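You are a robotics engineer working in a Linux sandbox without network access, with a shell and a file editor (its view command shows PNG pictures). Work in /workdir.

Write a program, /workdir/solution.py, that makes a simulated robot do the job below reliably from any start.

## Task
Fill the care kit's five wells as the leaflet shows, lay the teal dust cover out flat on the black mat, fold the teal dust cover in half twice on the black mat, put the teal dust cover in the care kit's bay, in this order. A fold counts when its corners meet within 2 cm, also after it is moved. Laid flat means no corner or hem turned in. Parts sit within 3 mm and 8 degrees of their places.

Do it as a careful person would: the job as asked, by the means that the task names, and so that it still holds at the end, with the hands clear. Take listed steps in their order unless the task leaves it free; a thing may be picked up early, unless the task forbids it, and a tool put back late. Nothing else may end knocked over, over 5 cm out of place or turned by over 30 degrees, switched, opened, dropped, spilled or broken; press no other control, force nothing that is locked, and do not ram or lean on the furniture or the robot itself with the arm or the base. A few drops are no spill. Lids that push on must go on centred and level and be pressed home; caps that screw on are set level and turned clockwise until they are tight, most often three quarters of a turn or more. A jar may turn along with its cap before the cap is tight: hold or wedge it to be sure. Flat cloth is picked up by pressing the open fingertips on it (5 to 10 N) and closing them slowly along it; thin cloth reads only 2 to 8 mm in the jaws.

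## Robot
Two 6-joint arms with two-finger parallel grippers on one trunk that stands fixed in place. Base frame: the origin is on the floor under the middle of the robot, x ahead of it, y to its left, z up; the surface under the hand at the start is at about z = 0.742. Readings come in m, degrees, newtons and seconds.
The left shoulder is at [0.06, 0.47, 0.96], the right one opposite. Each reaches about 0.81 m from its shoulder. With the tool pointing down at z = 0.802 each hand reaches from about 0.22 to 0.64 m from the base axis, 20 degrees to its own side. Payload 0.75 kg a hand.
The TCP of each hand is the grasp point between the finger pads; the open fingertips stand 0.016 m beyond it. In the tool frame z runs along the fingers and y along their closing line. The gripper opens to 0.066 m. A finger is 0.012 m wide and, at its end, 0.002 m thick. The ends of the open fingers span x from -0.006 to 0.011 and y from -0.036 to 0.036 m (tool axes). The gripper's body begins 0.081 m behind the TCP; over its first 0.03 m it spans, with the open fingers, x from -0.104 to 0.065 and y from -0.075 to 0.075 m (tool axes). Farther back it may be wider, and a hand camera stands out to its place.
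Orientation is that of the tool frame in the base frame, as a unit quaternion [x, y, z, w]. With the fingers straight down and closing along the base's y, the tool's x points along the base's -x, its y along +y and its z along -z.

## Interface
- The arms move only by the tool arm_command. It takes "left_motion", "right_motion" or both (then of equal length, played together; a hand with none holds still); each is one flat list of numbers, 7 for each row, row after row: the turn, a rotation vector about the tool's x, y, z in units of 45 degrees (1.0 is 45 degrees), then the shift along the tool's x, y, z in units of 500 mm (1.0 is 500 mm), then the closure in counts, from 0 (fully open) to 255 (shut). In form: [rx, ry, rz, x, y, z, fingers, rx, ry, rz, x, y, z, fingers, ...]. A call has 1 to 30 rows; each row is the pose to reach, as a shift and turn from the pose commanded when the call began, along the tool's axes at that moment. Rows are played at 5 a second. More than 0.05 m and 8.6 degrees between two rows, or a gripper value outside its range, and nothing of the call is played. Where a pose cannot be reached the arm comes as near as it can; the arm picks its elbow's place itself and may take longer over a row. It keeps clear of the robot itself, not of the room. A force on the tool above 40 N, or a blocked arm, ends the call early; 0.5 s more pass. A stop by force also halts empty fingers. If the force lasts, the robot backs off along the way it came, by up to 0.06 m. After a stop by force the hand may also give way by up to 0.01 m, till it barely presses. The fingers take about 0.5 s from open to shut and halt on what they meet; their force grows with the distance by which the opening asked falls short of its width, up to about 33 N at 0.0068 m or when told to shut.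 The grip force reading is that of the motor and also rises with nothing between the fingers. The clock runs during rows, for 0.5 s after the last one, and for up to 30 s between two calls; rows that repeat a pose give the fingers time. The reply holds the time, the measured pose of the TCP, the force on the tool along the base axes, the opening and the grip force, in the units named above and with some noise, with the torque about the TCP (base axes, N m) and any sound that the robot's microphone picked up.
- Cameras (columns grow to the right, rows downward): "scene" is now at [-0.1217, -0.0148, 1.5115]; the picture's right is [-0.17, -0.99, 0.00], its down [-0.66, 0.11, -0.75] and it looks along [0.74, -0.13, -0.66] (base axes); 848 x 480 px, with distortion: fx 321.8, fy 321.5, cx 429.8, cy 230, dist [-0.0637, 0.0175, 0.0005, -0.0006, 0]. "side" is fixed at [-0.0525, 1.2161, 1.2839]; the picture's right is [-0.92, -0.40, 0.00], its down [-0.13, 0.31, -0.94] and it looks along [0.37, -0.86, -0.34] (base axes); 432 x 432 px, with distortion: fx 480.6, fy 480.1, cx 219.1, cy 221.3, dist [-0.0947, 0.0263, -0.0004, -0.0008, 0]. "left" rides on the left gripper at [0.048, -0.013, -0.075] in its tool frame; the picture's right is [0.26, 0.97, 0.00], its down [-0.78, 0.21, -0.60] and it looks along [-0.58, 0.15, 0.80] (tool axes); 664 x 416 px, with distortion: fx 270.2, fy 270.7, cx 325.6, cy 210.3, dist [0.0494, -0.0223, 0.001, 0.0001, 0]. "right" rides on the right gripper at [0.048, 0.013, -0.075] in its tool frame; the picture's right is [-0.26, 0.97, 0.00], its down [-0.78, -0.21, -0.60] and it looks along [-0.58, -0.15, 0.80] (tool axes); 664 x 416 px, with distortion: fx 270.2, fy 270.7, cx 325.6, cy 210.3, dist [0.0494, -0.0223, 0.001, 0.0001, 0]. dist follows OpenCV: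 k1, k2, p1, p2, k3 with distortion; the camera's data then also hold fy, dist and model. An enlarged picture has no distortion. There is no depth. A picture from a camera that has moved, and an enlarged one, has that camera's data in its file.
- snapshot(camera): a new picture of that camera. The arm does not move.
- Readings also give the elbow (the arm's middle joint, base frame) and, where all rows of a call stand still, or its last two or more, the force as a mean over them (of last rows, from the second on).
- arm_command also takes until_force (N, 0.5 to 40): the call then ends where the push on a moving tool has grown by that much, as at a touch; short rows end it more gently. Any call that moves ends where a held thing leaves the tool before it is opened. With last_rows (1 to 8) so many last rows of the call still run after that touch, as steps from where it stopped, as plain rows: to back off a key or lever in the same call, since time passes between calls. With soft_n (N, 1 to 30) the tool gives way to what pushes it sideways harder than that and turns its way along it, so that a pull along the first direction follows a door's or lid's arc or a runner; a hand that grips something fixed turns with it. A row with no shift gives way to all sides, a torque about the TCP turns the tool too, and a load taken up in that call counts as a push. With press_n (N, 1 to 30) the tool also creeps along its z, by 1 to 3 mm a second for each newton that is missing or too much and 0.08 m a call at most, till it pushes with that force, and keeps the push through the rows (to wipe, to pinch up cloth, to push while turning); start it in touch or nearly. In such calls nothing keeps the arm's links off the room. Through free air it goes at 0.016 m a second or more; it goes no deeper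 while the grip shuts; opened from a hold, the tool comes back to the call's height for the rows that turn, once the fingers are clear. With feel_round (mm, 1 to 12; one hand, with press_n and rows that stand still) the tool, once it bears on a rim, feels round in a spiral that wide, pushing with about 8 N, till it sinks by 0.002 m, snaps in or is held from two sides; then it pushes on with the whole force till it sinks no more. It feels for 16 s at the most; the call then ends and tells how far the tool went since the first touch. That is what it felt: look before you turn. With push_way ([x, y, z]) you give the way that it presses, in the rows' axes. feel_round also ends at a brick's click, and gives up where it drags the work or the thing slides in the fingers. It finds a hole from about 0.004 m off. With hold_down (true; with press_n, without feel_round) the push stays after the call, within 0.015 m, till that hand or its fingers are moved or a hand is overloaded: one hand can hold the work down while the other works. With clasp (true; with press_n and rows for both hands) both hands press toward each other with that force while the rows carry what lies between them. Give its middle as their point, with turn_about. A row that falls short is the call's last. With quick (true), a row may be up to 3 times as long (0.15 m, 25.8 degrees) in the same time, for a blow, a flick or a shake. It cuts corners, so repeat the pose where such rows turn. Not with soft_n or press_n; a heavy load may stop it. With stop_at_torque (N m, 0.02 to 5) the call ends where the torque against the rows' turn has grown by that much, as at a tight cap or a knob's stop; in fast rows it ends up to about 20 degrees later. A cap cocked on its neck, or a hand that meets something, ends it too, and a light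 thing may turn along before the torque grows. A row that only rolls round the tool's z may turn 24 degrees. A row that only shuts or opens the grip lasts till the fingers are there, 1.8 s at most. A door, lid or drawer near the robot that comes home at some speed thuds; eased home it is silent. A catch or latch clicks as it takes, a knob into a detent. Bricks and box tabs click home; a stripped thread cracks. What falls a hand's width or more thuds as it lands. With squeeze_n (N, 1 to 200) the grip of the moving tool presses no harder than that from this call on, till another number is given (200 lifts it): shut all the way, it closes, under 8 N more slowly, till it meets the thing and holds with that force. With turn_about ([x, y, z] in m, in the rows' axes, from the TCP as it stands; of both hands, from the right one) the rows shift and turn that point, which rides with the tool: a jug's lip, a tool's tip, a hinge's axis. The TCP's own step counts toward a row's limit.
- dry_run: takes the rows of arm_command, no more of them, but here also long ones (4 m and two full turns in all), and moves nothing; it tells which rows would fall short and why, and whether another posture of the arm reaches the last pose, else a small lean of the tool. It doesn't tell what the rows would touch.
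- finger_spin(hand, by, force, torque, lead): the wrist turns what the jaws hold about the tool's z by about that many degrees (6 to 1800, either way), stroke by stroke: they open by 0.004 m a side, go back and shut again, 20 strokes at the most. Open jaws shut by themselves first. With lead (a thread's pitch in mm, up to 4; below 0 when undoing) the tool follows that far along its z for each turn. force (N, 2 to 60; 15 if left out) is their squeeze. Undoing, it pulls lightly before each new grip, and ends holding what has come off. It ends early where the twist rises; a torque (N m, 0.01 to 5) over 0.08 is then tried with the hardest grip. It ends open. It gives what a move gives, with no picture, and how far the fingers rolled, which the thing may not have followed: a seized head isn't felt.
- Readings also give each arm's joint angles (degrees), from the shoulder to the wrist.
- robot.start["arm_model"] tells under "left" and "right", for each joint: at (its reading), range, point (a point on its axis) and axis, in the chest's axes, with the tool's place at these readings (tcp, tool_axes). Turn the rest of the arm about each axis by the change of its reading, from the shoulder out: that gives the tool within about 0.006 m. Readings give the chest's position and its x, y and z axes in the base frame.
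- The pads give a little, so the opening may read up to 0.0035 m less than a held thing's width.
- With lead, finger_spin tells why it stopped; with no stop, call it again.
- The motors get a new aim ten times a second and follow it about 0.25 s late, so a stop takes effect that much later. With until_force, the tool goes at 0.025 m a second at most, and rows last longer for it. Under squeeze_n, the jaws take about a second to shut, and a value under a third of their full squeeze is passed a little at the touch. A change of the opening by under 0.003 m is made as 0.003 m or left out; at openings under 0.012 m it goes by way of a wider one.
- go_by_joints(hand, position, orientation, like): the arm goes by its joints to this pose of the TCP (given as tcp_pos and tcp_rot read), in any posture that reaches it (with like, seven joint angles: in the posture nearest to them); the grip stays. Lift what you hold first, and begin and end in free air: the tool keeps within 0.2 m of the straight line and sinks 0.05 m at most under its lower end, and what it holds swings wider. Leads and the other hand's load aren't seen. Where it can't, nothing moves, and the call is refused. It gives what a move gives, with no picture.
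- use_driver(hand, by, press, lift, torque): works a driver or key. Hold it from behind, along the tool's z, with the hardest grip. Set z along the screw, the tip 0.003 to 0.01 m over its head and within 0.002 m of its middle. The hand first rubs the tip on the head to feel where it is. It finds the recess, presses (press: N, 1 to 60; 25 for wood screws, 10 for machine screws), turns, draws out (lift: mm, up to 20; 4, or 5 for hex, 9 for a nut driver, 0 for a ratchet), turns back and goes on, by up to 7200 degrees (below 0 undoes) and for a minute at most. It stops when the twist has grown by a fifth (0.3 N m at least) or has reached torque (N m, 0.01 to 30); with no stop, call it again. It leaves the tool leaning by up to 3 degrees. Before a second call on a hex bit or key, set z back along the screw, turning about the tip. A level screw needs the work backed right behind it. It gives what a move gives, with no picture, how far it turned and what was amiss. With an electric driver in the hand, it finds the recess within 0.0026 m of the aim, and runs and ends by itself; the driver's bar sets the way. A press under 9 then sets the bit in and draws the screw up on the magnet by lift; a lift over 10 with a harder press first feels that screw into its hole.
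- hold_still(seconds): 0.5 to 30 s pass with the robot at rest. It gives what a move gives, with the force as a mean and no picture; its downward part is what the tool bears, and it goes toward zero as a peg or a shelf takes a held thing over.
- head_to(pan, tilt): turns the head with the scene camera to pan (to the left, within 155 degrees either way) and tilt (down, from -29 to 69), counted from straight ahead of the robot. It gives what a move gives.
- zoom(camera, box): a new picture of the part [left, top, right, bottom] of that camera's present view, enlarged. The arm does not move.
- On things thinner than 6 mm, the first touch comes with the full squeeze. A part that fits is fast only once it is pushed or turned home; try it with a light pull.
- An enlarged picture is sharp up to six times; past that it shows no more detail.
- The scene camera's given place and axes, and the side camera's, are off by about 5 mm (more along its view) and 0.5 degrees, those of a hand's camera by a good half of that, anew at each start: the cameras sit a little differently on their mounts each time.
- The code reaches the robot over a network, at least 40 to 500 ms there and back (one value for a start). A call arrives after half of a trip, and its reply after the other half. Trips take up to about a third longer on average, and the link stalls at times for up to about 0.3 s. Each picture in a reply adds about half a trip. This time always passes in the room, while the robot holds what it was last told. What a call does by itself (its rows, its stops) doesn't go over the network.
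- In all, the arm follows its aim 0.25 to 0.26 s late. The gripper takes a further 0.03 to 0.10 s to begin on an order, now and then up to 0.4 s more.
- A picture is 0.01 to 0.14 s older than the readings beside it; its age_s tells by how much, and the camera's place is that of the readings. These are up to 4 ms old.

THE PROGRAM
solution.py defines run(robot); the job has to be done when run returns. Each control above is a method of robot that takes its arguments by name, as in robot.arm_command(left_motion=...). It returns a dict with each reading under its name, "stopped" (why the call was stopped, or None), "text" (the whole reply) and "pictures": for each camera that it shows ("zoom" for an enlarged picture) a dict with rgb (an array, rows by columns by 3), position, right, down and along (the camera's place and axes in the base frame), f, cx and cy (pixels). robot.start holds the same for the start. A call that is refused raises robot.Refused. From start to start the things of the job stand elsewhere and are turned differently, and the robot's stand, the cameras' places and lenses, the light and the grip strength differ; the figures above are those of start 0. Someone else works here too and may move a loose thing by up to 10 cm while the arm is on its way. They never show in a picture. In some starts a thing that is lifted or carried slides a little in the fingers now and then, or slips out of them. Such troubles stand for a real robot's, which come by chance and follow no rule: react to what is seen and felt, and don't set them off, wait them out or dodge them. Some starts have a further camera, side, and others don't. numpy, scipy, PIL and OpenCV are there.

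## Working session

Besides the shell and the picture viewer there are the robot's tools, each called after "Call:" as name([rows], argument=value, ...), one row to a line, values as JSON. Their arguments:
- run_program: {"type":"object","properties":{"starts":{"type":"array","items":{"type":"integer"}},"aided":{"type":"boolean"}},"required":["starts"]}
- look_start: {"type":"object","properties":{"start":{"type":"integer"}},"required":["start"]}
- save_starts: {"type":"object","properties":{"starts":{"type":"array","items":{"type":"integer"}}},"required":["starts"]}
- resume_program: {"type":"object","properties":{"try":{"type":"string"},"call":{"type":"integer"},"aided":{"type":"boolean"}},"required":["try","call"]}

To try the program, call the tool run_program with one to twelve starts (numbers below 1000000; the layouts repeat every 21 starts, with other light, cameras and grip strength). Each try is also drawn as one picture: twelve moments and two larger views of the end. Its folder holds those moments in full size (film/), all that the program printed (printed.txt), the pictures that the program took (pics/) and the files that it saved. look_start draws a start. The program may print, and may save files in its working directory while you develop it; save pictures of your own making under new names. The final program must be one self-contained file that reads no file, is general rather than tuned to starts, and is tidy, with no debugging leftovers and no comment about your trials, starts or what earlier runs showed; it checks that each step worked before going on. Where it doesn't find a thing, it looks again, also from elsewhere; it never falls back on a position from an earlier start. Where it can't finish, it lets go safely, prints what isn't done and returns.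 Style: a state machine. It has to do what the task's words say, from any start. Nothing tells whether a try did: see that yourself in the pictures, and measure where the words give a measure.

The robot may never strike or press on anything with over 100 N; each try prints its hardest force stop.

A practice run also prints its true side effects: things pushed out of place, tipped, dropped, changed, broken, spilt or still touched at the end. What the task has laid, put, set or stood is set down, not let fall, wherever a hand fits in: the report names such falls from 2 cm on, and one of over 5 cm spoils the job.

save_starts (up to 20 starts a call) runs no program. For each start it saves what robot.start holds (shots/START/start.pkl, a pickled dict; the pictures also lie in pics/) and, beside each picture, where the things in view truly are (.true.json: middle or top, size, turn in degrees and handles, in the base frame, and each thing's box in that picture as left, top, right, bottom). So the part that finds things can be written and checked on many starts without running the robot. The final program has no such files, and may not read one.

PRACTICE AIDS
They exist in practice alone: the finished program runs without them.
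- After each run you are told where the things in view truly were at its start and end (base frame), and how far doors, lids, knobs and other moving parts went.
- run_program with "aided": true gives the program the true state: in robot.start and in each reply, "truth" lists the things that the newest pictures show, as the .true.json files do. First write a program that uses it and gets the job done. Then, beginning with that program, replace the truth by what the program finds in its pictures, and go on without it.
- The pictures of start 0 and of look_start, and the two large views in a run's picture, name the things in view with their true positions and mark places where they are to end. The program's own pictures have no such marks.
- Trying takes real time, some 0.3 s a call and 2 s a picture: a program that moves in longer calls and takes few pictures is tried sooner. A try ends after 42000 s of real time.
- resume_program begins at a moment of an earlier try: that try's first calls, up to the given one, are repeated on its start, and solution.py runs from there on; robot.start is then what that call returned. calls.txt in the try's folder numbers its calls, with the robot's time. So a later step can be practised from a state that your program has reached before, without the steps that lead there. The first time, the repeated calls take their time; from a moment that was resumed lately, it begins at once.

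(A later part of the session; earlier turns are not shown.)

```bash
cd /workdir/dev; sed -n 295,362p p8_job.py; cat exp31.py; cat devkit.py
```

```text
        goal = self.move.goal
        self.lower(Place(goal.foot + 0.006 * UP, goal.axis), 2)
        for depth in (0.002, 0.005):
            if self.lower(Place(goal.foot - depth * UP, goal.axis), 2) > 0.0015:
                break
        seen = self.load.place
        self.places[self.number] = Place(at(seen.foot, goal.foot[2]), goal.axis)
        self.release(clear_opening(ITEMS[self.number]))
        return "plan_item" if stands(goal) and self.tries[self.number] == 1 else "next_item"

    def feel_for_well(self):
        """Lets the foot of the load circle on the rim till it sinks; True if it has."""
        rig, load, name = self.rig, self.load, self.move.name
        rig.move({name: [load.arm.pose]})
        rig.send({name: [np.r_[load.arm.aim, load.arm.grip]] * 3}, press_n=9, feel_round=4, push_way=(-load.axis).tolist())
        load.arm.aim, load.arm.adrift = load.arm.q - load.arm.play(load.arm.q)[0], True
        hook("felt", self)
        return not load.review(rig.look(name)) and load.place.foot[2] < WELL_Z - 0.003

    def insert(self):
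        """Lowers the container into its well, feeling for it if it meets the rim, and presses it home."""
        rig, number, load, name = self.rig, self.number, self.load, self.move.name
        for height, rows in ((0.015, 3), (0.007, 2)):
            self.lower(self.kit.seat(number, WELL_Z + height), rows)
        rig.settle({name: load.pose_for(self.kit.seat(number, WELL_Z + 0.005), self.move.put)}, 0.0008, 2)
        blocked = any(self.lower(self.kit.seat(number, WELL_Z - depth), 2) > 0.0027 for depth in (0.0, 0.0035, 0.008))
        if not blocked or self.feel_for_well():
            for depth in (0.002, 0.005):
                if self.lower(Place(at(load.place.foot, FLOOR_Z - depth), UP), 3) > 0.002:
                    break
            camera = rig.look(name)
            hook("home", self, camera)
            if not load.review(camera) and load.place.foot[2] < FLOOR_Z + 0.012:
                self.places[number] = self.kit.seat(number)
                self.packed.add(number)
                self.release(clear_opening(load.item, True))
                self.blocks = self.around(None) + [self.kit.block]
                return "next_item"
        self.tries[number] += 1
        if self.tries[number] >= 7:
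            raise Trouble(f"the {load.item.name} does not go into its well")
        return "deliver"

    def recover_item(self):
        """Puts back what the hand still holds, and starts on the container afresh."""
        if self.load is not None and self.load.held():
            place = self.places[self.number]
            self.bring(Place(place.foot + 0.02 * UP, place.axis), self.move.take)
            self.move = self.move._replace(goal=place, put=self.move.take, packs=False)
            self.set_down()
        elif self.load is not None:
            self.release(clear_opening(self.load.item))
            self.rig.wait(2.0)
        return "next_item"

    # ------------------------------------------------------------ spreading the cloth

    def see_cloth(self, tag):
        for grow in ((0.04, 0.08), (0.2, 0.45)):
            camera = self.rig.enlarge(at(self.mat.place((MAT_HALF + grow) * [[-1, -1], [1, -1], [1, 1], [-1, 1]]), MAT_Z))
            self.cloth = find_cloth(camera)
            hook("see", self, camera, tag)
            if self.cloth is not None and (self.holder or not self.cloth.cut_off):
                break
        if self.cloth is None:
            raise Trouble("the dust cover is not in sight")
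        return self.cloth

def wide(job,tag):
    C=own(job.rig.robot); m=C.mean(0); keep(job,job.rig.enlarge(np.vstack([m+[.06,.07,.03],m+[-.2,.07,0],m+[.06,-.25,.03],m+[-.2,-.25,0]])),tag); gaps(job,tag)
UPS=((0.032,-0.83,0.085,-60,0),(0.081,-0.48,0.148,-30,0),(0.116,0.0,0.155,0,10),(0.112,0.46,0.13,35,25))
#        right: out share rise swing tilt ; left: x y z
DOWNS=[[((0.066,0.79,0.098,70,40),(.075,.165,.016)),((0.022,0.93,0.065,90,40),(.11,.165,.016))],
       [((0.008,0.97,0.035,90,35),(.14,.17,.016)),((0.004,0.985,0.015,90,25),(.175,.185,.016))]]
def turn(self,UPS,DOWNS,bank=51):
    rig,arm,left=self.rig,self.rig['right'],self.rig['left']
    start,goal=arm.tip[:2],left.tip[:2]
    let_go(rig,{'left':way(180)},.05)
    middle,along=(start+goal)/2,(goal-start)/2; across=-normal_of(unit(along)); ey=unit(along); more=length(along)-.2
    R=lambda out,share,rise,swing,tilt: leaned(arm,at(middle+out*across+share*along,MAT_Z+rise),attitude(heading(across)+swing,tilt),.585)
    L=lambda x,y,z: leaned(left,at(middle+x*across+(y+more)*ey,MAT_Z+z),attitude(heading(across),0,-bank),.585)
    rig.move({'left':[L(.06,.19,.08)]},opening=0.0); rig.move({'left':[L(.06,.165,.016)]},.08)
    carry(rig,{'right':[R(*s) for s in UPS]},.085); hook('jib',self,middle,across,along); keep(self,rig.look('left'),'rail')
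    for part in DOWNS:
        paths={'right':[R(*r) for r,l in part],'left':[L(*l) for r,l in part]}
        print('between',[round(between_hands(a,b,0.0),3) for a,b in zip(*paths.values())],'floor',[round(hand_gap(b,0,[]),3) for b in paths['left']],[round(left.stretch(*b),3) for b in paths['left']])
        rig.move(paths,.06); hook('jib',self,middle,across,along); print('  errs',[(1e3*(rig[h].pose[0]-paths[h][-1][0])).round() for h in paths],rig.robot.last.get('text','')[:0]); keep(self,rig.look('left'),'rail')
    rig.move({'left':[L(.2,.22,.1)]},.1)
    let_go(rig,{'right':-across},.045); self.frame=middle,across,unit(along)
    self.park(); wide(self,'rough'); ckpt(self,state='stow'); print('CKPT',rig.robot.n)
def run(robot):
    global JOB
    spy,job,rig=quick_setup(robot); JOB=job; rig.look('scene'); PICS.clear()
    import traceback
    try: turn(job,UPS,DOWNS)
    except Exception: print(traceback.format_exc())

# ================= DEV
import pickle, time, os, json, io, glob
np.set_printoptions(precision=4,suppress=True,linewidth=200)
class Spy:
    def __init__(s,robot): s._r=robot; s.start=robot.start; s.Refused=robot.Refused; s.n=0; s.truth=robot.start.get('truth'); s.t=robot.start.get('t',0); s.last=robot.start
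    def __getattr__(s,k):
        f=getattr(s._r,k)
        def g(**kw):
            s.n+=1; r=f(**kw)
            if r.get('truth'): s.truth=r['truth']
            if 't' in r: s.t=r['t']; s.last=r
            if r.get('stopped'): print('   [stopped]',s.n,r['stopped'])
            for key in r:
                if 'short' in key or 'sound' in key or 'hear' in key: print('   [reply]',s.n,key,r[key])
            return r
        return g
    def thing(s,n):
        for t in s.truth or []:
            if n in t['name']: return t
LOG=[]
def keep(job,cam,tag,**kw):
    d=dict(cam.__dict__); d.update(tag=tag,n=job.rig.robot.n,truth=job.rig.robot.truth,poses={h:(*job.rig[h].pose,job.rig[h].opening) for h in HANDS},**kw)
    with open('log.pkl','ab') as f: pickle.dump(d,f)
    return cam
def start_key(robot):
    s=robot.start['pictures']['scene']; return '%.1f_%.1f_%.1f'%(s['f'],s['cx'],s['cy'])
def ckpt(job,**kw):
    rig=job.rig; spy=rig.robot; rig.robot=None; head=rig.head
    if head is not None: rig.head=copy.copy(head); rig.head.rgb=None
    with open('ckpt_%d.pkl'%spy.n,'wb') as f: pickle.dump(dict(key=np.r_[spy.t,spy.last['left_tcp_pos'],spy.last['right_tcp_pos']],n=spy.n,blob=dumps(job),kw=kw),f)
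    rig.robot=spy; rig.head=head
class _P(pickle.Pickler):
    def persistent_id(s,o):
        if isinstance(o,type) and globals().get(o.__name__) is o and o.__module__==Job.__module__: return o.__name__
class _U(pickle.Unpickler):
    def persistent_load(s,n): return globals()[n]
def dumps(o):
    b=io.BytesIO(); _P(b,protocol=2).dump(o); return b.getvalue()
def loads(b): return _U(io.BytesIO(b)).load()
def resumed(robot):
    st=robot.start; key=np.r_[st['t'],st['left_tcp_pos'],st['right_tcp_pos']]; best=None
    for fn in glob.glob('/workdir/runs/*/ckpt_*.pkl'):
        d=pickle.load(open(fn,'rb')); e=abs(d['key']-key)@np.r_[.01,np.ones(6)]
        if best is None or e<best[0]: best=e,fn,d
    print('resumed from',best[:2]); job=loads(best[2]['blob']); spy=Spy(robot); spy.n=best[2]['n']; job.rig.robot=spy; job.rig.note(dict(st,stopped=None)); job.kw=best[2]['kw']
    return spy,job,job.rig
def use_cal(job,fn):
    d=pickle.load(open(fn,'rb')); rig=job.rig
    for h in HANDS: rig[h].fit=d[h]
    job.mat=Mat(*d['mat']); rig.head_turn,rig.head_shift=d['head']; rig.look('scene')
def quick_setup(robot):
    if robot.start['t']>0: return resumed(robot)
    spy=Spy(robot); job=Job(spy); rig=job.rig; fn='/workdir/dev/cache/cal_%s.pkl'%start_key(robot)
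    job.survey()
    if os.path.exists(fn): use_cal(job,fn)
    else:
        job.calibrate(); d={h:rig[h].fit for h in HANDS}; d['mat']=(job.mat.centre,job.mat.turn); d['head']=(rig.head_turn,rig.head_shift)
        pickle.dump(d,open('cal_%s.pkl'%start_key(robot),'wb'))
    return spy,job,rig
def dev_blocks(job):
    c=job.mat.centre; job.kit=Kit([.3285,c[1]-.395],0)
    return [job.kit.block]+[block_of(ITEMS[k],job.kit.seat(k)) for k in range(5)]+[Block(c+[.33,0.03],.85,half=(.1,.25)),Block(c+[.37,0.03],1.01,half=(.08,.25))]
def gaps(job,tag):
    t=job.rig.robot.thing('cover')
    if t is None: return print(tag,'no truth')
    C=np.array(t['own_corners']); D=length(C[:,None]-C[None]); P=length(C[:,None,:2]-C[None,:,:2])
    print('G %-9s n%d t%.0f top %.3f rel %s max %.0f plan %.0f sides %s w %s'%(tag,job.rig.robot.n,job.rig.robot.t,t['top_z'],np.round((C-np.r_[C[:,:2].mean(0),MAT_Z])*1e3).astype(int).tolist(),D.max()*1e3,P.max()*1e3,np.round(length(C-np.roll(C,-1,0))*1e3).astype(int),[round(job.rig[h].opening*1e3,1) for h in HANDS]))
def own(spy): return np.array(spy.thing('cover')['own_corners'])
def status(rig,h,goal=None,tag=''):
    a=rig[h]; p,R=a.pose
    print('%s n%d t%.1f %s tip'%(tag,rig.robot.n,rig.robot.t,h[0]),a.tip,'' if goal is None else 'err %s %s dq %s'%(((p-goal[0])*1e3).round(1),np.degrees(rotvec(R@goal[1].T)).round(1),np.degrees(a.q-a.solve(*goal,a.q)).round(2)),'F',a.force,'w',a.opening,lean(rig,h))

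import builtins
def print(*a,**k):
    with open('out.txt','a') as f: builtins.print(*a,**k,file=f)
def cover(spy):
    t=spy.thing('cover')
    return None if t is None else 'open %.2f top %.3f corners %s'%(t['lies_open'],t['top_z'],t['own_corners'])
_send=Rig.send
def _logged_send(self,tracks,**o):
    ok=_send(self,tracks,**o)
    with open('joints.pkl','ab') as f:
        pickle.dump(dict(n=self.robot.n,ok=ok,moved=list(tracks),**{h:(self[h].aim.copy(),self[h].q.copy(),self[h].force,np.array(self.robot.last[h+'_torque']),self[h].adrift,self[h].jacobian(*[self[h].chain(self[h].q)[i] for i in (0,2,3)]),self[h].load(*[self[h].chain(self[h].q)[i] for i in (0,2,3)])) for h in HANDS}),f)
    return ok
Rig.send=_logged_send
def variant(tag):
    for k in range(100):
        try: os.mkdir('/workdir/dev/cache/var_%s_%d'%(tag,k)); return k
        except FileExistsError: pass
def lean(rig,h): R=rig[h].pose[1]; return 'bank %.2f tilt %.2f'%(np.degrees(np.arcsin(R[2,1])),np.degrees(np.arcsin(R[2,0])))
def corners_txt(spy):
    t=spy.thing('cover')
    if t is None: return None
    C=np.array(t['own_corners']); return 'open %.2f top %.3f %s sides %s diag %s'%(t['lies_open'],t['top_z'],C.tolist(),length(C-np.roll(C,-1,0)).round(3),length(C[:2]-C[2:]).round(3))
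PICS={'hover':False,'down':False,'lift':True}
def item_truth(spy,k):
    t=spy.thing(('tub','bottle','tap tube','gun','vial')[k] if k else 'grease tub'); return t and (t['centre'],t['tilt'])
def in_hand(job):
    t=item_truth(job.rig.robot,job.number); l=job.load
    return t and 'true-believed %s tilt %s believed %.1f'%(((np.array(t[0])-middle_of(l.item,l.place))*1e3).round(0),t[1],np.degrees(np.arccos(min(1,l.place.axis[2]))))
def hook(kind,*a):
    if kind=='kit': job,cam,sh=a; keep(job,cam,'kit'); print('  kit',job.kit.centre,round(job.kit.turn,2),sh.round(2),'true bay',(job.rig.robot.thing('bay') or {}).get('top'))
    elif kind=='left': keep(a[0],a[1],'left')
    elif kind=='seated' and (length(a[2])>.004 or a[3]<.38): job,k,d,sh=a; print('  seated?',k,(d*1e3).round(1),round(sh,2),item_truth(job.rig.robot,k))
    elif kind=='found':
        job,k,f=a
        if job.places[k].axis[2]<.99 or max(x[0] for x in f)<1.5: print('  found',k,[round(x[0],2) for x in f],job.places[k],item_truth(job.rig.robot,k))
    elif kind=='plan': v=a[0].move; print('  PLAN',a[0].number,v.name,'packs' if v.packs else v.goal,'lean %.0f az %.0f > %.0f'%(np.degrees(np.arccos(min(1,-v.take[2,2]))),azimuth_of(v.take),azimuth_of(v.put)))
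    elif kind=='grasp': job,cam,p,q,sh=a; keep(job,cam,'grasp%d%s'%(job.number,job.move.name[0])); print('  hover shift',((q.foot-p.foot)*1e3).round(1),'share %.2f'%sh,q.axis,item_truth(job.rig.robot,job.number))
    elif kind=='at': job,pose=a; print('  at err',((job.load.arm.pose[0]-pose[0])*1e3).round(1),'hold',job.load.foot,job.load.axis)
    elif kind=='over': job,cam=a; keep(job,cam,'over%d%s'%(job.number,job.move.name[0]),load=tuple(job.load.place)); print('  over w %.4f'%job.load.arm.opening,in_hand(job))
    elif kind=='review': l,m,f,sw=a; print('  review match %.2f slide %.1f swing %d'%(m,(f-l.foot)@l.axis*1e3,sw))
    elif kind in('held','home'):
        job=a[0]; cam=a[1]; keep(job,cam,'%s%d%s'%(kind,job.number,job.move.name[0]),load=tuple(job.load.place)); print('  ',kind,in_hand(job))
    elif kind=='astray': rig,h,q=a; print('  ASTRAY',h,np.degrees(rig[h].q-q).round(1))
    elif kind=='wells': job,k,sh=a; print('  wells',((k.seat(job.number).foot-job.kit.seat(job.number).foot)*1e3).round(1),round(k.turn-job.kit.turn,2),sh.round(2))
    elif kind=='lowered': job,p=a; l=job.load; print('  lowered %.3f err'%p.foot[2],((l.place.foot-p.foot)*1e3).round(1),'tilt',np.degrees(l.place.axis[:2]).round(1),'F',l.arm.force,'w',l.arm.opening)
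    elif kind=='felt': print('  FELT',in_hand(a[0]))
    elif kind in('hover','down','shut','lift'):
        rig,P=a
        for h,p in P.items():
            if kind=='hover': print('  PINCH',h,'cost %.2f'%p.cost,p.point,'w %.3f az %.0f tilt %.0f'%(p.opening,p.azimuth,p.tilt),p.layers,p.still)
            else: status(rig,h,None,'  '+kind+' off %s'%((rig[h].pose[0]-p.pose(.035*(kind=='lift'),None if kind=='down' else 0)[0])*1e3).round(1))
            if PICS.get(kind): keep(JOB,rig.look(h),kind+h[0])
    elif kind=='open':
        rig,P=a; print('  opened',corners_txt(rig.robot))
        for h in P: keep(JOB,rig.look(h),kind+h[0])
    elif kind=='see':
        job,cam,tag=a; keep(job,cam,tag); print('SEE',tag,job.rig.robot.n,corners_txt(job.rig.robot),'area',job.cloth and round(job.cloth.area,4))
        if tag in('strip','rough','packet'): gaps(job,tag); print('   rect',job.cloth.rectangle())
    elif kind=='stage':
        gaps(a[0],a[1])
        if a[1]=='one held': keep(a[0],a[0].rig.enlarge(at(a[0].mat.place([[-.2,-.5],[.15,-.5],[.15,.25],[-.2,.25]]),MAT_Z)),'strip')
    elif kind=='jib':
        job,O,ex,ey=a; F=np.array([at(ex,0),at(unit(ey),0),UP]); O=at(O,MAT_Z)
        print('  JIB tip',(F@(job.rig['right'].tip-O)*1e3).round().astype(int),'corners',((own(job.rig.robot)-O)@F.T*1e3).round().astype(int).tolist())
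    elif kind=='ridge':
        gaps(a[0],'ridge')
    elif kind=='hanging' and not PICS.get('hanging'): gaps(a[0],'hanging')
    elif kind=='hanging':
        job=a[0]; m=(job.rig['left'].tip+job.rig['right'].tip)/2; d=job.rig['left'].tip-m; d=d+unit(d)*.04; keep(job,job.rig.enlarge(np.array([m+d+[0,0,.02],m-d+[0,0,.02],m+d+[-.02,0,-.19],m-d+[-.02,0,-.19]])),'hanging'); gaps(job,'hanging')
    elif kind=='hung':
        job=a[0]; y=job.mat.centre[1]; keep(job,job.rig.enlarge(np.array([[.27,y-.28,1.09],[.27,y+.28,1.09],[.27,y,.74]])),'hung'); print('HUNG',corners_txt(job.rig.robot),[job.rig[h].opening for h in HANDS])
    elif kind=='folded':
        job,goals=a
        for h in goals: status(job.rig,h,None,'  folded goal %s'%goals[h]); keep(job,job.rig.look(h),'folded'+h[0])
        print('  ',corners_txt(job.rig.robot))
    elif kind=='bay':
        job=a[0]; x,y=job.kit.bay; keep(job,job.rig.enlarge(at([[x-.25,y-.16],[x-.25,y+.16],[x+.2,y-.16],[x+.2,y+.16]],MAT_Z)),'bay'); print('BAY',corners_txt(job.rig.robot)); gaps(job,'bay')
ITEM_STATES=('next_item','search','plan_item','grasp','deliver','set_down','insert','recover_item')
def drive(job,state,limit,until=()):
    global JOB; JOB=job; spy=job.rig.robot; import traceback; fails=0
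    while state and spy.t<limit and state not in until:
        print('== STATE',state,spy.n,'t %.0f'%spy.t); ckpt(job,state=state)
        try: state=getattr(job,state)()
        except Trouble as e:
            print('SLIP' if isinstance(e,Slip) else 'TROUBLE',e); fails+=1
            state=None if state.startswith('recover') or fails>9 else 'recover_item' if state in ITEM_STATES else 'recover'
        except Exception: print(traceback.format_exc()); break
    print('== END',state,spy.n,spy.t); ckpt(job,state=state)
```

```bash
cd /workdir/dev; cat p6_cloth.py p7_moves.py
```

```text
# ---------------------------------------------------------------- seeing the cloth

CLOTH = np.array([0.30, 0.44])  # along x and y, once it is laid out
STRIP, PACKET = CLOTH / [2, 1], CLOTH / 2
CLOTH_Z = MAT_Z + 0.0012

Tip = collections.namedtuple("Tip", "point inward angle clutter")


def teal(camera):
    """Mask of the cloth's colour."""
    red, green, blue = cv2.split(cv2.GaussianBlur(camera.rgb.astype(np.float32), (0, 0), 0.8))
    cyan = np.minimum(green, blue)
    return (cyan - red > 0.24 * cyan + 4) & (abs(green - blue) < 0.55 * (np.maximum(green, blue) - red))


def dark_lines(camera, mask):
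    """The thin shadows that hems and folds throw on the cloth below them, from 0 to 1."""
    value = cv2.GaussianBlur(np.log(camera.rgb[..., 1:].astype(np.float32).mean(2) + 3), (0, 0), 1.0)
    xx, yy, xy = (cv2.Sobel(value, -1, dx, dy, ksize=3) / 4 for dx, dy in ((2, 0), (0, 2), (1, 1)))
    ridge = (xx + yy) / 2 + np.hypot((xx - yy) / 2, xy)
    within = cv2.erode(mask.astype(np.uint8), np.ones((5, 5), np.uint8)) > 0
    grain = max(float(np.median(ridge[within])), 0.002) if within.any() else 1.0
    return cv2.dilate(np.clip(ridge / (3 * grain) - 1, 0, 1) * within, np.ones((3, 3), np.uint8))


class Outline:
    """The cloth's silhouette and the lines within it, laid onto the mat's plane."""

    def __init__(self, camera, contour, z):
        self.cut_off = bool(((contour < 2) | (contour > camera.size - 3)).any())
        points = camera.ground(ndimage.gaussian_filter1d(contour, 1.0, axis=0, mode="wrap"), z)[:, :2]
        if cv2.contourArea(points.astype(np.float32), True) < 0:
            points = points[::-1]
        closed = np.vstack([points, points[:1]])
        run = np.r_[0, np.cumsum(length(np.diff(closed, axis=0)))]
        marks = np.arange(0, run[-1], 0.001)
        self.points = np.c_[np.interp(marks, run, closed[:, 0]), np.interp(marks, run, closed[:, 1])]
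        self.area = cv2.contourArea(points.astype(np.float32))
        self.grid = Grid(points.min(0) - 0.06, points.max(0) + 0.06, 0.001)
        self.mask = self.grid.fill(points)
        self.centre = self.grid.xy[self.mask].mean(0)
        self.depth = self.grid.cell * (ndimage.distance_transform_edt(self.mask) - ndimage.distance_transform_edt(~self.mask))
        seen = cv2.fillPoly(np.zeros(camera.rgb.shape[:2], np.uint8), [contour.astype(np.int32)], 1)
        self.lines = self.grid.view(camera, z, dark_lines(camera, seen))
        self.tips = self.find_tips()

    def inside(self, xy):
        """How far inside the silhouette these points lie; below zero outside."""
        return self.grid.read(self.depth, xy, -0.06, 1)

    def find_tips(self):
        """The places where the silhouette comes to a point."""
        def opening_angle(reach):
            ahead, behind = (np.roll(self.points, k, 0) - self.points for k in (-reach, reach))
            angle = np.arctan2((normal_of(ahead) * behind).sum(1), (ahead * behind).sum(1)) % (2 * np.pi)
            return np.degrees(angle), unit(unit(ahead) + unit(behind))

        wide, inward = opening_angle(25)
        angle = 0.6 * wide + 0.4 * opening_angle(8)[0]
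        tips = []
        for i in np.flatnonzero((angle == ndimage.minimum_filter1d(angle, 51, mode="wrap")) & (angle < 150)):
            near = self.mask & (length(self.grid.xy - self.points[i]) < 0.035)
            tips.append(Tip(self.points[i], inward[i], angle[i], float(self.lines[near].mean()) if near.any() else 1.0))
        return tips

    def hem_between(self, start, end):
        """The likeliest hem from one point to another: the share of it that shows, and its length."""
        along, offsets = np.linspace(start, end, int(length(end - start) / 0.004)), np.arange(-0.06, 0.0601, 0.002)
        step = length(along[1] - along[0])
        places = along[:, None] + offsets[:, None] * normal_of(unit(end - start))
        shows = np.maximum(self.grid.read(self.lines, places, 0.0, 1), abs(self.inside(places)) < 0.003)
        moves = np.arange(-2, 3)
        detour = 2 * (np.hypot(1, moves * 0.002 / step) - 1)
        cost, origins = abs(offsets) * 1000, []
        for row in shows[1:]:
            options = np.array([np.roll(np.r_[cost, [1e3] * 2], move)[:-2] for move in moves]) + detour[:, None]
            origins.append(moves[options.argmin(0)])
            cost = options.min(0) + 1 - row
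        path = [int(np.argmin(cost + abs(offsets) * 1000))]
        for origin in reversed(origins):
            path.append(path[-1] - origin[path[-1]])
        path = np.array(path[::-1])
        rise = np.diff(ndimage.gaussian_filter1d(offsets[path], 2, mode="nearest"))
        return float(shows[np.arange(len(path)), path].mean()), float(np.hypot(step, rise).sum())

    def long_hems(self):
        """Pairs of tips that look like the ends of a long hem, as (doubt, left tip, right tip), best first."""
        found = []
        for one, two in itertools.combinations([tip for tip in self.tips if tip.angle < 135], 2):
            if CLOTH[1] - 0.09 < length(one.point - two.point) < CLOTH[1] + 0.025:
                share, span = self.hem_between(one.point, two.point)
                ends = sum(2 * tip.clutter + max(0.0, tip.angle - 100) / 100 for tip in (one, two))
                far_side = (one.point[0] + two.point[0]) / 2 > self.centre[0] + 0.02
                doubt = 4 * (1 - share) + 20 * max(0.0, abs(span - CLOTH[1] + 0.005) - 0.01) + ends + 0.3 * far_side
                found.append((doubt, *sorted((one, two), key=lambda tip: -tip.point[1])))
        return sorted(found, key=lambda hem: hem[0])

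    def box(self):
        """Corners of the tightest rectangle: near left, far left, far right, near right."""
        corners = cv2.boxPoints(cv2.minAreaRect(self.points.astype(np.float32))).astype(float)
        return corners[[np.argmax(corners @ way(direction)) for direction in (135, 45, -45, -135)]]

    def rectangle(self):
        """Middle of the tightest rectangle, the direction of its long sides, and its width and length."""
        middle, sides, turn = cv2.minAreaRect(self.points.astype(np.float32))
        return np.array(middle), way(turn if sides[0] > sides[1] else turn + 90), np.sort(sides)

    def edge(self, point, direction):
        """Where the silhouette ends along the direction, near this point."""
        steps = np.arange(-0.05, 0.05, 0.0005)
        within = steps[self.inside(point + steps[:, None] * direction) > 0]
        if not len(within):
            raise Trouble("the dust cover does not lie as it should")
        return point + direction * within.max()

    def corners(self):
        """The silhouette's outermost points toward the corners of its box."""
        box = self.box()
        outward = unit(box - np.roll(box, 1, 0)) + unit(box - np.roll(box, -1, 0))
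        return self.points[np.argmax(self.points @ outward.T, 0)]

    def hem_corners(self):
        """The corners as the hems near them point to them; a curled tip does not mislead here."""
        box = self.box()
        ways = np.stack([unit(box - np.roll(box, turn, 0)) for turn in (1, -1)], 1)
        return np.array([sum(out * (self.edge(corner - 0.055 * other, out) @ out) for out, other in (pair, pair[::-1]))
                         for corner, pair in zip(self.corners(), ways)])

    def tip_at(self, point):
        near = self.grid.xy[self.mask & (length(self.grid.xy - point) < 0.035)]
        return Tip(point, unit(near.mean(0) - point), 360 * len(near) * self.grid.cell ** 2 / (math.pi * 0.035 ** 2), 0.0)

    def bite(self, spot, jaw_way, widest):
        """Middle and opening of jaws that close through the spot: astride the cloth, or else across its nearer edge."""
        steps, direction = np.arange(-0.06, 0.0601, 0.001), way(jaw_way)
        lines = spot + steps[:, None, None] * direction + np.array([[-0.006], [0.0], [0.006]]) * normal_of(direction)
        free = (self.inside(lines) < 0).all(1)
        low, high = max(steps[free & (steps < 0)], default=-0.06), min(steps[free & (steps > 0)], default=0.06)
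        if high - low < 0.052:
            return spot + direction * (low + high) / 2, min(high - low + 0.018, 0.064)
        edge, sign = (low, 1) if -low < high else (high, -1)
        return spot + direction * (edge + sign * (widest / 2 - 0.007)), widest


def find_cloth(camera, z=CLOTH_Z):
    mask = cv2.morphologyEx(teal(camera).astype(np.uint8), cv2.MORPH_OPEN, np.ones((2, 2), np.uint8))
    mask = cv2.morphologyEx(mask, cv2.MORPH_CLOSE, np.ones((3, 3), np.uint8))
    contours = [c[:, 0].astype(float) for c in cv2.findContours(mask, cv2.RETR_EXTERNAL, cv2.CHAIN_APPROX_NONE)[0]
                if len(c) > 20]
    contours = [c for c in contours if (camera.ray(c)[:, 2] < -0.2).all() and camera.ground(c, z)[:, 0].min() < 0.8]
    if not contours:
        return None
    outline = Outline(camera, max(contours, key=lambda c: cv2.contourArea(c.astype(np.float32))), z)
    return outline if outline.area > 0.003 else None

# ---------------------------------------------------------------- handling the containers

SQUEEZE = 24.0

# the hand, how high on the item and how deep it grips, its axes there and at the goal, the goal, and whether that is a well
Move = collections.namedtuple("Move", "name height depth take put goal packs")


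def swing_onto(start, end):
    """The shortest turn that takes one direction onto another."""
    normal = cross(start, end)
    return rot(unit(normal) * math.atan2(length(normal), start @ end))


def stands(place):
    return place.axis[2] > 0.8


def grip_pose(place, axes, height, depth):
    """The pose in which the fingers reach so deep past the item's axis, at this height on it."""
    return tip_pose(place.foot + height * place.axis + depth * axes[:, 2], axes)


def best_grip(arm, place, tilt, height, depth, opening, blocks):
    """The best axes for a hand that is tilted so far against the item's axis: (cost, axes) or None."""
    options, frame = [], swing_onto(UP, place.axis)
    for azimuth in heading(place.axis) + np.arange(0, 360, 15):
        axes = frame @ attitude(azimuth, tilt)
        pose = grip_pose(place, axes, height, depth)
        swing, stretch = wrap(azimuth_of(axes) - arm.bearing(pose[0])), arm.stretch(*pose)
        if axes[2, 2] < -0.55 and abs(axes[2, 1]) < 0.2 and abs(swing) < 140 and 0.24 < stretch < 0.583:
            gap = hand_gap(pose, opening, blocks)
            if gap > 0.003:
                view = least_gap(blocks, np.linspace(place.foot, pose[0] + axes @ CAMERA_PLACE + 0.03 * UP, 12))
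                cost = (8 * (1 + axes[2, 2]) + (swing / 90) ** 2 + 60 * max(stretch - 0.565, 0)
                        + 200 * max(0.016 - gap, 0) + 150 * np.clip(0.012 - view, 0, 0.02))
                options.append((cost, axes, pose))
    for cost, axes, pose in sorted(options, key=lambda option: option[0]):
        q = arm.posture(*pose)
        if q is not None and abs(q[5]) < 2.6 and q[4] > 0.3 and forearm_gap(arm, q, blocks) > 0.01:
            return cost, axes
    return None


def clear_opening(item, packs=False):
    return min(2 * item.radius + (0.009 if packs else 0.022), FULL_OPENING)


def plan_move(arms, item, place, goal, blocks, packs=False):
    """The best way for one of these arms to take the item from its place to the goal; or None."""
    if stands(place):
        tilts, height, depth = range(0, 30 if packs else 50, 10), item.grip, 0.007
    else:
        tilts = (-45, 45, -36, 36, -54, 54) if stands(goal) else (-90, 90, -70, 70, -55, 55)
        height, depth = item.height / 2, min(item.radius - 0.004, 0.01)
    moves = []
    for arm, tilt in itertools.product(arms, tilts):
        take = best_grip(arm, place, tilt, height, depth, clear_opening(item), blocks)
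        put = take and best_grip(arm, goal, tilt, height, depth, clear_opening(item, packs), blocks)
        if put:
            moves.append((take[0] + put[0], Move(arm.name, height, depth, take[1], put[1], goal, packs)))
    return min(moves, key=lambda move: move[0])[1] if moves else None


def grips(arm, item):
    return abs(arm.opening - 2 * item.radius + 0.001) < 0.006


class Load:
    """An item in a hand: its place in the tool's frame, and how its near side looks from the hand camera."""

    def __init__(self, arm, item, place, camera):
        self.arm, self.item = arm, item
        pos, axes = arm.pose
        self.foot, self.axis = (place.foot - pos) @ axes * [1, 0, 1], unit(place.axis @ axes * [1, 0, 1])
        self.facing = unit(cross(cross(self.axis, CAMERA_PLACE - self.foot), self.axis))
        self.marks = self.markings(camera, self.foot, self.axis, self.facing)

    @property
    def place(self):
        pos, axes = self.arm.pose
        return Place(pos + axes @ self.foot, axes @ self.axis)

    @property
    def points(self):
        return hull_points(self.item, Place(self.foot, self.axis))

    def held(self):
        return grips(self.arm, self.item)

    def pose_for(self, place, axes):
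        """The tool's pose, with axes near these, that brings the item to this place."""
        axes = swing_onto(axes @ self.axis, place.axis) @ axes
        return place.foot - axes @ self.foot, axes

    def markings(self, camera, feet, axis, facing):
        """The changes of shade along lines up the item's near side, for each of these places of its foot."""
        pos, axes = self.arm.pose
        angles = np.radians(np.linspace(-50, 50, 15))[:, None, None]
        lines = (self.item.radius * (np.cos(angles) * facing + np.sin(angles) * cross(axis, facing))
                 + np.outer(np.arange(0.003, self.item.rings[-1][0] + 0.004, 0.001), axis))
        shades = sample(np.log(camera.rgb.min(2) + 20.0), camera.pixel(pos + (feet[..., None, None, :] + lines) @ axes.T), 0.0)
        changes = np.tanh(8 * ndimage.gaussian_filter1d(shades, 1.0, order=1, mode="nearest"))
        return unit(changes.reshape(*feet.shape[:-1], -1))

    def review(self, camera):
        """Finds out from the hand's picture how the item has slid in the fingers; True if it has swung in them."""
        options, slides, pivot = [], np.arange(-0.024, 0.0241, 0.0005), TIP - [0.0, 0.0, 0.007]
        for swing in (degrees for degrees in range(-45, 46) if not 0 < abs(degrees) < 5):
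            turn = rot([0.0, math.radians(swing), 0.0])
            feet = pivot + (self.foot - pivot + np.outer(slides, self.axis)) @ turn.T
            match = self.markings(camera, feet, turn @ self.axis, turn @ self.facing) @ self.marks - 3 * abs(slides)
            options.append((match.max() - 0.12 * bool(swing), feet[match.argmax()], turn, swing))
        match, foot, turn, swing = max(options, key=lambda option: option[0])
        hook("review", self, match, foot, swing)
        if match > 0.4:
            self.foot, self.axis, self.facing = foot, turn @ self.axis, turn @ self.facing
        return match > 0.4 and swing != 0
```

```bash
cd /workdir/dev; cat p7_pinch.py; cat p1_base.py
```

```text
# ---------------------------------------------------------------- handling the cloth

STIFFNESS = np.array([340.0, 340.0, 340.0, 100.0, 100.0, 100.0])  # N m a radian, for each joint
PRESS = 7.0
LAYER = 0.002


class Slip(Trouble):
    """What a hand held has left it."""


class Pinch:
    """Where and how a hand pinches cloth.

    layers counts the cloth under the finger on the tool's -y and +y side; still is the side (-1 or 1) whose
    finger stays put while the other sweeps, or 0 if both move.
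    """

    def __init__(self, point, azimuth, tilt, opening, layers, still=0, cost=0.0):
        self.point, self.azimuth, self.tilt, self.opening = np.array(point[:2], float), azimuth, tilt, opening
        self.layers, self.still, self.cost = layers, still, cost
        self.base = MAT_Z

    def pose(self, rise=0.0, opening=None):
        """The tool's pose once the jaws have closed to this opening."""
        opening = max(self.opening if opening is None else opening, 2 * LAYER * max(*self.layers, 1))
        low, high = (max(LAYER * count - 0.001, 0.0006) for count in self.layers)
        bank = float(np.clip((high - low) / opening, -0.12, 0.12))
        centre = self.point + self.still * way(self.azimuth + 90) * (self.opening - opening) / 2
        level = (low + high) / 2 + self.still * (high - low - bank * opening) / 2
        level += 0.005 * abs(math.sin(math.radians(self.tilt)))
        return tip_pose(at(centre, self.base + level + rise), attitude(self.azimuth, self.tilt, math.degrees(bank)))

    def shut(self):
        """Where the fingers meet."""
        return self.point + self.still * way(self.azimuth + 90) * self.opening / 2


def azimuth_of(axes):
    return heading(axes[:, 1]) - 90


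def upright(arm, tip, azimuth):
    """The pose with the fingers' ends at tip, as upright as the reach and as near the azimuth as the wrist allows."""
    bearing = arm.bearing(tip)
    return leaned(arm, np.asarray(tip, float), attitude(bearing + np.clip(wrap(azimuth - bearing), -120, 120)))


def pinch_options(arm, point, jaw_way, opening, layers, still, blocks, cost=0.0):
    """The ways, best first, in which the arm can pinch with jaws that close along jaw_way."""
    options = []
    for flip in (1, -1):
        azimuth = jaw_way - 90 * flip
        swing = wrap(azimuth - arm.bearing(point))
        for tilt in (-40, -34, -28, -20, -10, 0, 10, 20, 28, 34, 40) if abs(swing) < 145 else ():
            plan = Pinch(point, azimuth, tilt, opening, layers[::flip], still * flip)
            stretch = [arm.stretch(*plan.pose(0.0, width)) for width in (opening, 0.0)]
            plan.cost = cost + (tilt / 25) ** 2 + (swing / 80) ** 2 + max(0, max(stretch) - 0.57) * 80
            if min(stretch) > 0.24 and max(stretch) < 0.588:
                options.append(plan)
    for plan in sorted(options, key=lambda plan: plan.cost):
        if hand_gap(plan.pose(), opening, blocks) > 0.005:
            q = arm.posture(*plan.pose())
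            if q is not None and abs(q[5]) < 2.6 and q[4] > 0.3 and forearm_gap(arm, q, blocks) > 0.01:
                yield plan


def plan_pinch(arm, outline, spot, jaw_way, blocks, weight=1.0):
    """The best way for this arm to pinch the cloth at the spot, with jaws closing about along jaw_way; or None."""
    plans = []
    for off in sorted(range(-60, 61, 10), key=abs):
        cost = weight * (off / 20) ** 2
        if all(cost < plan.cost for plan in plans):
            point, opening = outline.bite(spot, jaw_way + off, 0.056)
            layers = (outline.inside(point + np.outer([-1, 1], way(jaw_way + off)) * opening / 2) > 0).astype(int)
            plans += itertools.islice(pinch_options(arm, point, jaw_way + off, opening, layers, layers[1] - layers[0],
                                                    blocks, cost), 1)
    return min(plans, key=lambda plan: plan.cost, default=None)


def plan_tip_pinch(arm, outline, tip, blocks):
    """A pinch astride a pointed tip, or across the edge of a blunt one."""
    pointed = tip.angle < 118
    spot = tip.point + tip.inward * (0.022 if tip.angle < 85 else 0.016)
    return plan_pinch(arm, outline, spot, heading(tip.inward) + 90 * pointed, blocks, weight=1.0 if pointed else 0.3)


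def holds(arm):
    return arm.grip > 250 and arm.opening > 0.0003


def pressed(rig, postures, openings, forces):
    """Rows that follow the postures while the jaws change and the fingertips press down with these forces."""
    tracks = {}
    for name, track in postures.items():
        tracks[name] = rig.aims(name, track, openings.get(name))
        for row, q, force in zip(tracks[name], track[1:], np.linspace(*forces, len(track))[1:]):
            pos, _, points, ways = rig[name].chain(q)
            row[:6] -= force * Arm.jacobian(pos, points, ways)[2] / STIFFNESS
    return tracks


def touch_down(rig, poses, force):
    """Lowers the fingertips to these poses and presses; returns the postures at which they touch."""
    descent = rig.trace({name: [pose] for name, pose in poses.items()}, 0.035, 36)
    tracks = pressed(rig, descent, {}, (0.0, 0.0))
    for name, track in tracks.items():
        pos, _, points, ways = rig[name].chain(descent[name][-1])
        track.append(track[-1] - np.r_[force * Arm.jacobian(pos, points, ways)[2] / STIFFNESS, 0])
    rig.send(tracks)
    return {name: track[-1] for name, track in descent.items()}


def dab(rig, spots, blocks=None, layers=1):
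    """Presses cloth flat at these spots with shut fingers; without blocks, the hands go straight there."""
    def poses(rise):
        return {name: upright(rig[name], at(spot, MAT_Z + rise), rig[name].bearing(spot)) for name, spot in spots.items()}

    above = {name: [pose] for name, pose in poses(0.04).items()}
    if blocks is None:
        rig.move(above, opening=0.0)
    else:
        travel(rig, poses(0.04), blocks, 0.0)
    touch_down(rig, poses(0.001 + layers * LAYER), 5.0)
    rig.move(above, 0.08)


def pinch(rig, plans, blocks):
    """Presses the open fingertips down, closes them slowly and lifts a little; returns the hands that hold cloth."""
    travel(rig, {name: plan.pose(0.035) for name, plan in plans.items()}, blocks,
           {name: plan.opening for name, plan in plans.items()})
    return pinch_here(rig, plans)


def pinch_here(rig, plans):
    hook("hover", rig, plans)
    postures = {name: [q] for name, q in touch_down(rig, {name: plan.pose() for name, plan in plans.items()}, PRESS).items()}
    hook("down", rig, plans)
    for share in np.linspace(1, 0, 17)[1:]:
        for name, plan in plans.items():
            q = rig[name].solve(*plan.pose(0.0, share * plan.opening), postures[name][-1])
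            postures[name].append(postures[name][-1] if q is None else q)
    tracks = pressed(rig, postures, dict.fromkeys(plans, 0.0), (PRESS, 0.7 * PRESS))
    while tracks and not rig.send(tracks):
        done = max(int(min(np.interp(-rig[name].opening, [-plan.opening, 0], [0, 16]) for name, plan in plans.items())),
                   20 - len(next(iter(tracks.values()))))
        tracks = {name: track[done - 16:] for name, track in tracks.items()} if done < 16 else None
    hook("shut", rig, plans)
    rig.jaws(plans, 0.0)
    for _ in range(3):
        if rig.move({name: [plan.pose(0.035, 0.0)] for name, plan in plans.items()}, speed=0.05, opening=0.0):
            break
    hook("lift", rig, plans)
    return [name for name in plans if holds(rig[name])]


def carry_along(rig, postures):
    """Moves hands that hold something, and goes on after a stop as long as they still hold it."""
    for _ in range(4):
        arrived = rig.follow(postures)
        if not all(holds(rig[name]) for name in postures):
            raise Slip("the load slipped out of the fingers")
        if arrived:
            return
        done = int(np.argmin(sum(length(np.array(track) - rig[name].q) for name, track in postures.items())))
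        postures = {name: [rig[name].q] + track[min(done + 1, len(track) - 1):] for name, track in postures.items()}
    raise Trouble(f"the hand keeps being stopped: {rig.stopped}")


def carry(rig, paths, speed=0.13):
    carry_along(rig, rig.trace(paths, speed, 36))


def held_path(rig, pinches, steps, floors=None):
    """Poses that carry what these pinches hold, taut and as one piece, through steps of (place, rise, turn).

    floors gives the least rise for a hand that has to stay higher.
    """
    poses = {name: plan.pose(0.0, 0.0) for name, plan in pinches.items()}
    tips = {name: pos + axes @ TIP for name, (pos, axes) in poses.items()}
    middle, paths = np.mean(list(tips.values()), 0), {}
    for name, (_, axes) in poses.items():
        offset = tips[name] - middle + 0.0013 * unit(tips[name] - middle)
        turns = [rot(UP * math.radians(turn)) for *_, turn in steps]
        floor = (floors or {}).get(name, 0.0)
        paths[name] = [leaned(rig[name], at(place, middle[2] + max(rise, floor)) + turn @ offset, turn @ axes, 0.585)
                       for (place, rise, _), turn in zip(steps, turns)]
    return paths


def let_go(rig, aways, opening=0.03):
    """Opens the jaws, each toward the given direction while its other finger stays put, and lifts them clear."""
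    starts = {}
    for name, away in aways.items():
        axes = rig[name].pose[1]
        shift = axes[:, 1] * float(np.clip(3 * (at(away, 0.0) @ axes[:, 1]), -1, 1)) * opening / 2
        starts[name] = rig[name].tip + at(shift, max(shift[2], 0.0) + 0.001), axes
    rig.move({name: [leaned(rig[name], tip, axes, 0.588)] for name, (tip, axes) in starts.items()}, 0.02, opening=opening)
    rig.move({name: [leaned(rig[name], tip + at(aways[name] * out, up), axes, 0.588) for out, up in ((0.004, 0.025), (0.01, 0.06))]
              for name, (tip, axes) in starts.items()}, speed=0.08, opening=opening)
"""Packs a care kit with two arms: five containers into their wells, then the dust cover, spread and folded, into the bay."""
import collections
import copy
import itertools
import math

import cv2
import numpy as np
from scipy import ndimage
from scipy.optimize import least_squares, minimize
from scipy.spatial.transform import Rotation

HANDS = ("left", "right")
SIDE = {"left": 1.0, "right": -1.0}
OTHER = {"left": "right", "right": "left"}
UP = np.array([0.0, 0.0, 1.0])

MAT_Z = 0.742
TABLE_Z = MAT_Z - 0.002
MAT_HALF = np.array([0.2, 0.25])
FULL_OPENING = 0.066
TIP = np.array([0.003, 0.0, 0.016])  # middle of the fingers' ends, in the tool frame
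CAMERA_PLACE = np.array([0.048, 0.0, -0.075])


class Trouble(Exception):
    """A step did not work."""


# ---------------------------------------------------------------- geometry

def unit(v):
    v = np.asarray(v, float)
    return v / np.maximum(np.linalg.norm(v, axis=-1, keepdims=True), 1e-12)


def length(v):
    return np.linalg.norm(v, axis=-1)


def rot(vector):
    return cv2.Rodrigues(np.asarray(vector, float))[0]


def rotvec(matrix):
    return Rotation.from_matrix(matrix).as_rotvec()


def cross(a, b):
    return a[..., [1, 2, 0]] * b[..., [2, 0, 1]] - a[..., [2, 0, 1]] * b[..., [1, 2, 0]]


def at(xy, z):
    """Points of the plane, set at height z."""
    xy = np.asarray(xy, float)[..., :2]
    return np.concatenate([xy, np.broadcast_to(np.asarray(z, float)[..., None], xy.shape[:-1] + (1,))], -1)


def heading(v):
    return math.degrees(math.atan2(v[1], v[0]))


def way(degrees):
    return np.array([math.cos(math.radians(degrees)), math.sin(math.radians(degrees))])


def wrap(degrees, period=360.0):
    return (degrees + period / 2) % period - period / 2


def normal_of(v):
    """The plane vector turned a quarter turn to the left."""
    v = np.asarray(v, float)
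    return np.stack([-v[..., 1], v[..., 0]], -1)


def attitude(azimuth, tilt=0.0, bank=0.0):
    """Tool axes: fingers down, swung by tilt toward the azimuth and by bank to its left; jaws close across it."""
    a, t, b = np.radians([azimuth, tilt, bank])
    return rot([0, 0, a]) @ rot([b, 0, 0]) @ rot([0, -t, 0]) @ np.diag([-1.0, 1.0, -1.0])


class Camera:
    """One picture, with its lens and pose."""

    def __init__(self, picture):
        self.rgb = picture["rgb"]
        self.pos = np.array(picture["position"], float)
        u, _, v = np.linalg.svd(np.array([picture["right"], picture["down"], picture["along"]], float).T)
        self.axes = u @ v
        self.focal = np.array([picture["f"], picture.get("fy", picture["f"])], float)
        self.centre = np.array([picture["cx"], picture["cy"]], float)
        self.lens = np.array(picture.get("dist", np.zeros(5)), float)
        self.size = np.array(self.rgb.shape[1::-1])

    def placed(self, axes, pos):
        other = copy.copy(self)
        other.axes, other.pos = axes, pos
        return other

    def _distort(self, x, y):
        k1, k2, p1, p2, k3 = self.lens
        r2 = np.minimum(x * x + y * y, 3.0)
        gain = 1 + r2 * (k1 + r2 * (k2 + r2 * k3))
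        return x * gain + 2 * p1 * x * y + p2 * (r2 + 2 * x * x), y * gain + p1 * (r2 + 2 * y * y) + 2 * p2 * x * y

    def pixel(self, points):
        local = (np.asarray(points, float) - self.pos) @ self.axes
        depth = np.maximum(local[..., 2], 1e-3)
        return np.stack(self._distort(local[..., 0] / depth, local[..., 1] / depth), -1) * self.focal + self.centre

    def local_ray(self, pixels):
        seen = (np.asarray(pixels, float) - self.centre) / self.focal
        x, y = seen[..., 0], seen[..., 1]
        for _ in range(6):
            dx, dy = self._distort(x, y)
            x, y = x + seen[..., 0] - dx, y + seen[..., 1] - dy
        return unit(np.stack([x, y, np.ones_like(x)], -1))

    def ray(self, pixels):
        return self.local_ray(pixels) @ self.axes.T

    def ground(self, pixels, z):
        ray = self.ray(pixels)
        return self.pos + ray * ((z - self.pos[2]) / ray[..., 2])[..., None]

    def shows(self, points, margin=0.0):
        pixels = self.pixel(points)
        ahead = (np.asarray(points) - self.pos) @ self.axes[:, 2] > 0.02
        return ahead & (pixels >= margin).all(-1) & (pixels <= self.size - 1 - margin).all(-1)

    def light(self):
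        """The picture in linear light."""
        return (self.rgb.astype(np.float32) / 255) ** 2.2


def sample(image, pixels, outside=np.nan, order=1):
    return ndimage.map_coordinates(image, [pixels[..., 1], pixels[..., 0]], order=order, cval=outside, output=float)


class Grid:
    """A raster over the table: rows run along x, columns along y."""

    def __init__(self, low, high, cell):
        self.low, self.cell = np.asarray(low, float), cell
        self.shape = tuple(np.ceil((np.asarray(high) - self.low) / cell).astype(int))
        self.xy = self.place(np.stack(np.indices(self.shape), -1))

    def place(self, index):
        return self.low + np.asarray(index, float) * self.cell

    def index(self, xy):
        return (np.asarray(xy, float)[..., :2] - self.low) / self.cell

    def read(self, image, xy, outside=0.0, order=0):
        return sample(image, np.atleast_2d(self.index(xy))[..., ::-1], outside, order)

    def view(self, camera, z, image=None):
        """The camera's picture (or an image of its size), laid onto the plane at height z."""
        pixels = camera.pixel(at(self.xy, z)).astype(np.float32)
        return cv2.remap(camera.rgb if image is None else image, pixels[..., 0], pixels[..., 1], cv2.INTER_LINEAR)

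    def fill(self, polygon):
        mask = np.zeros(self.shape, np.uint8)
        cv2.fillPoly(mask, [np.round(self.index(polygon)[:, ::-1] * 16).astype(np.int32)], 1, shift=4)
        return mask > 0
```

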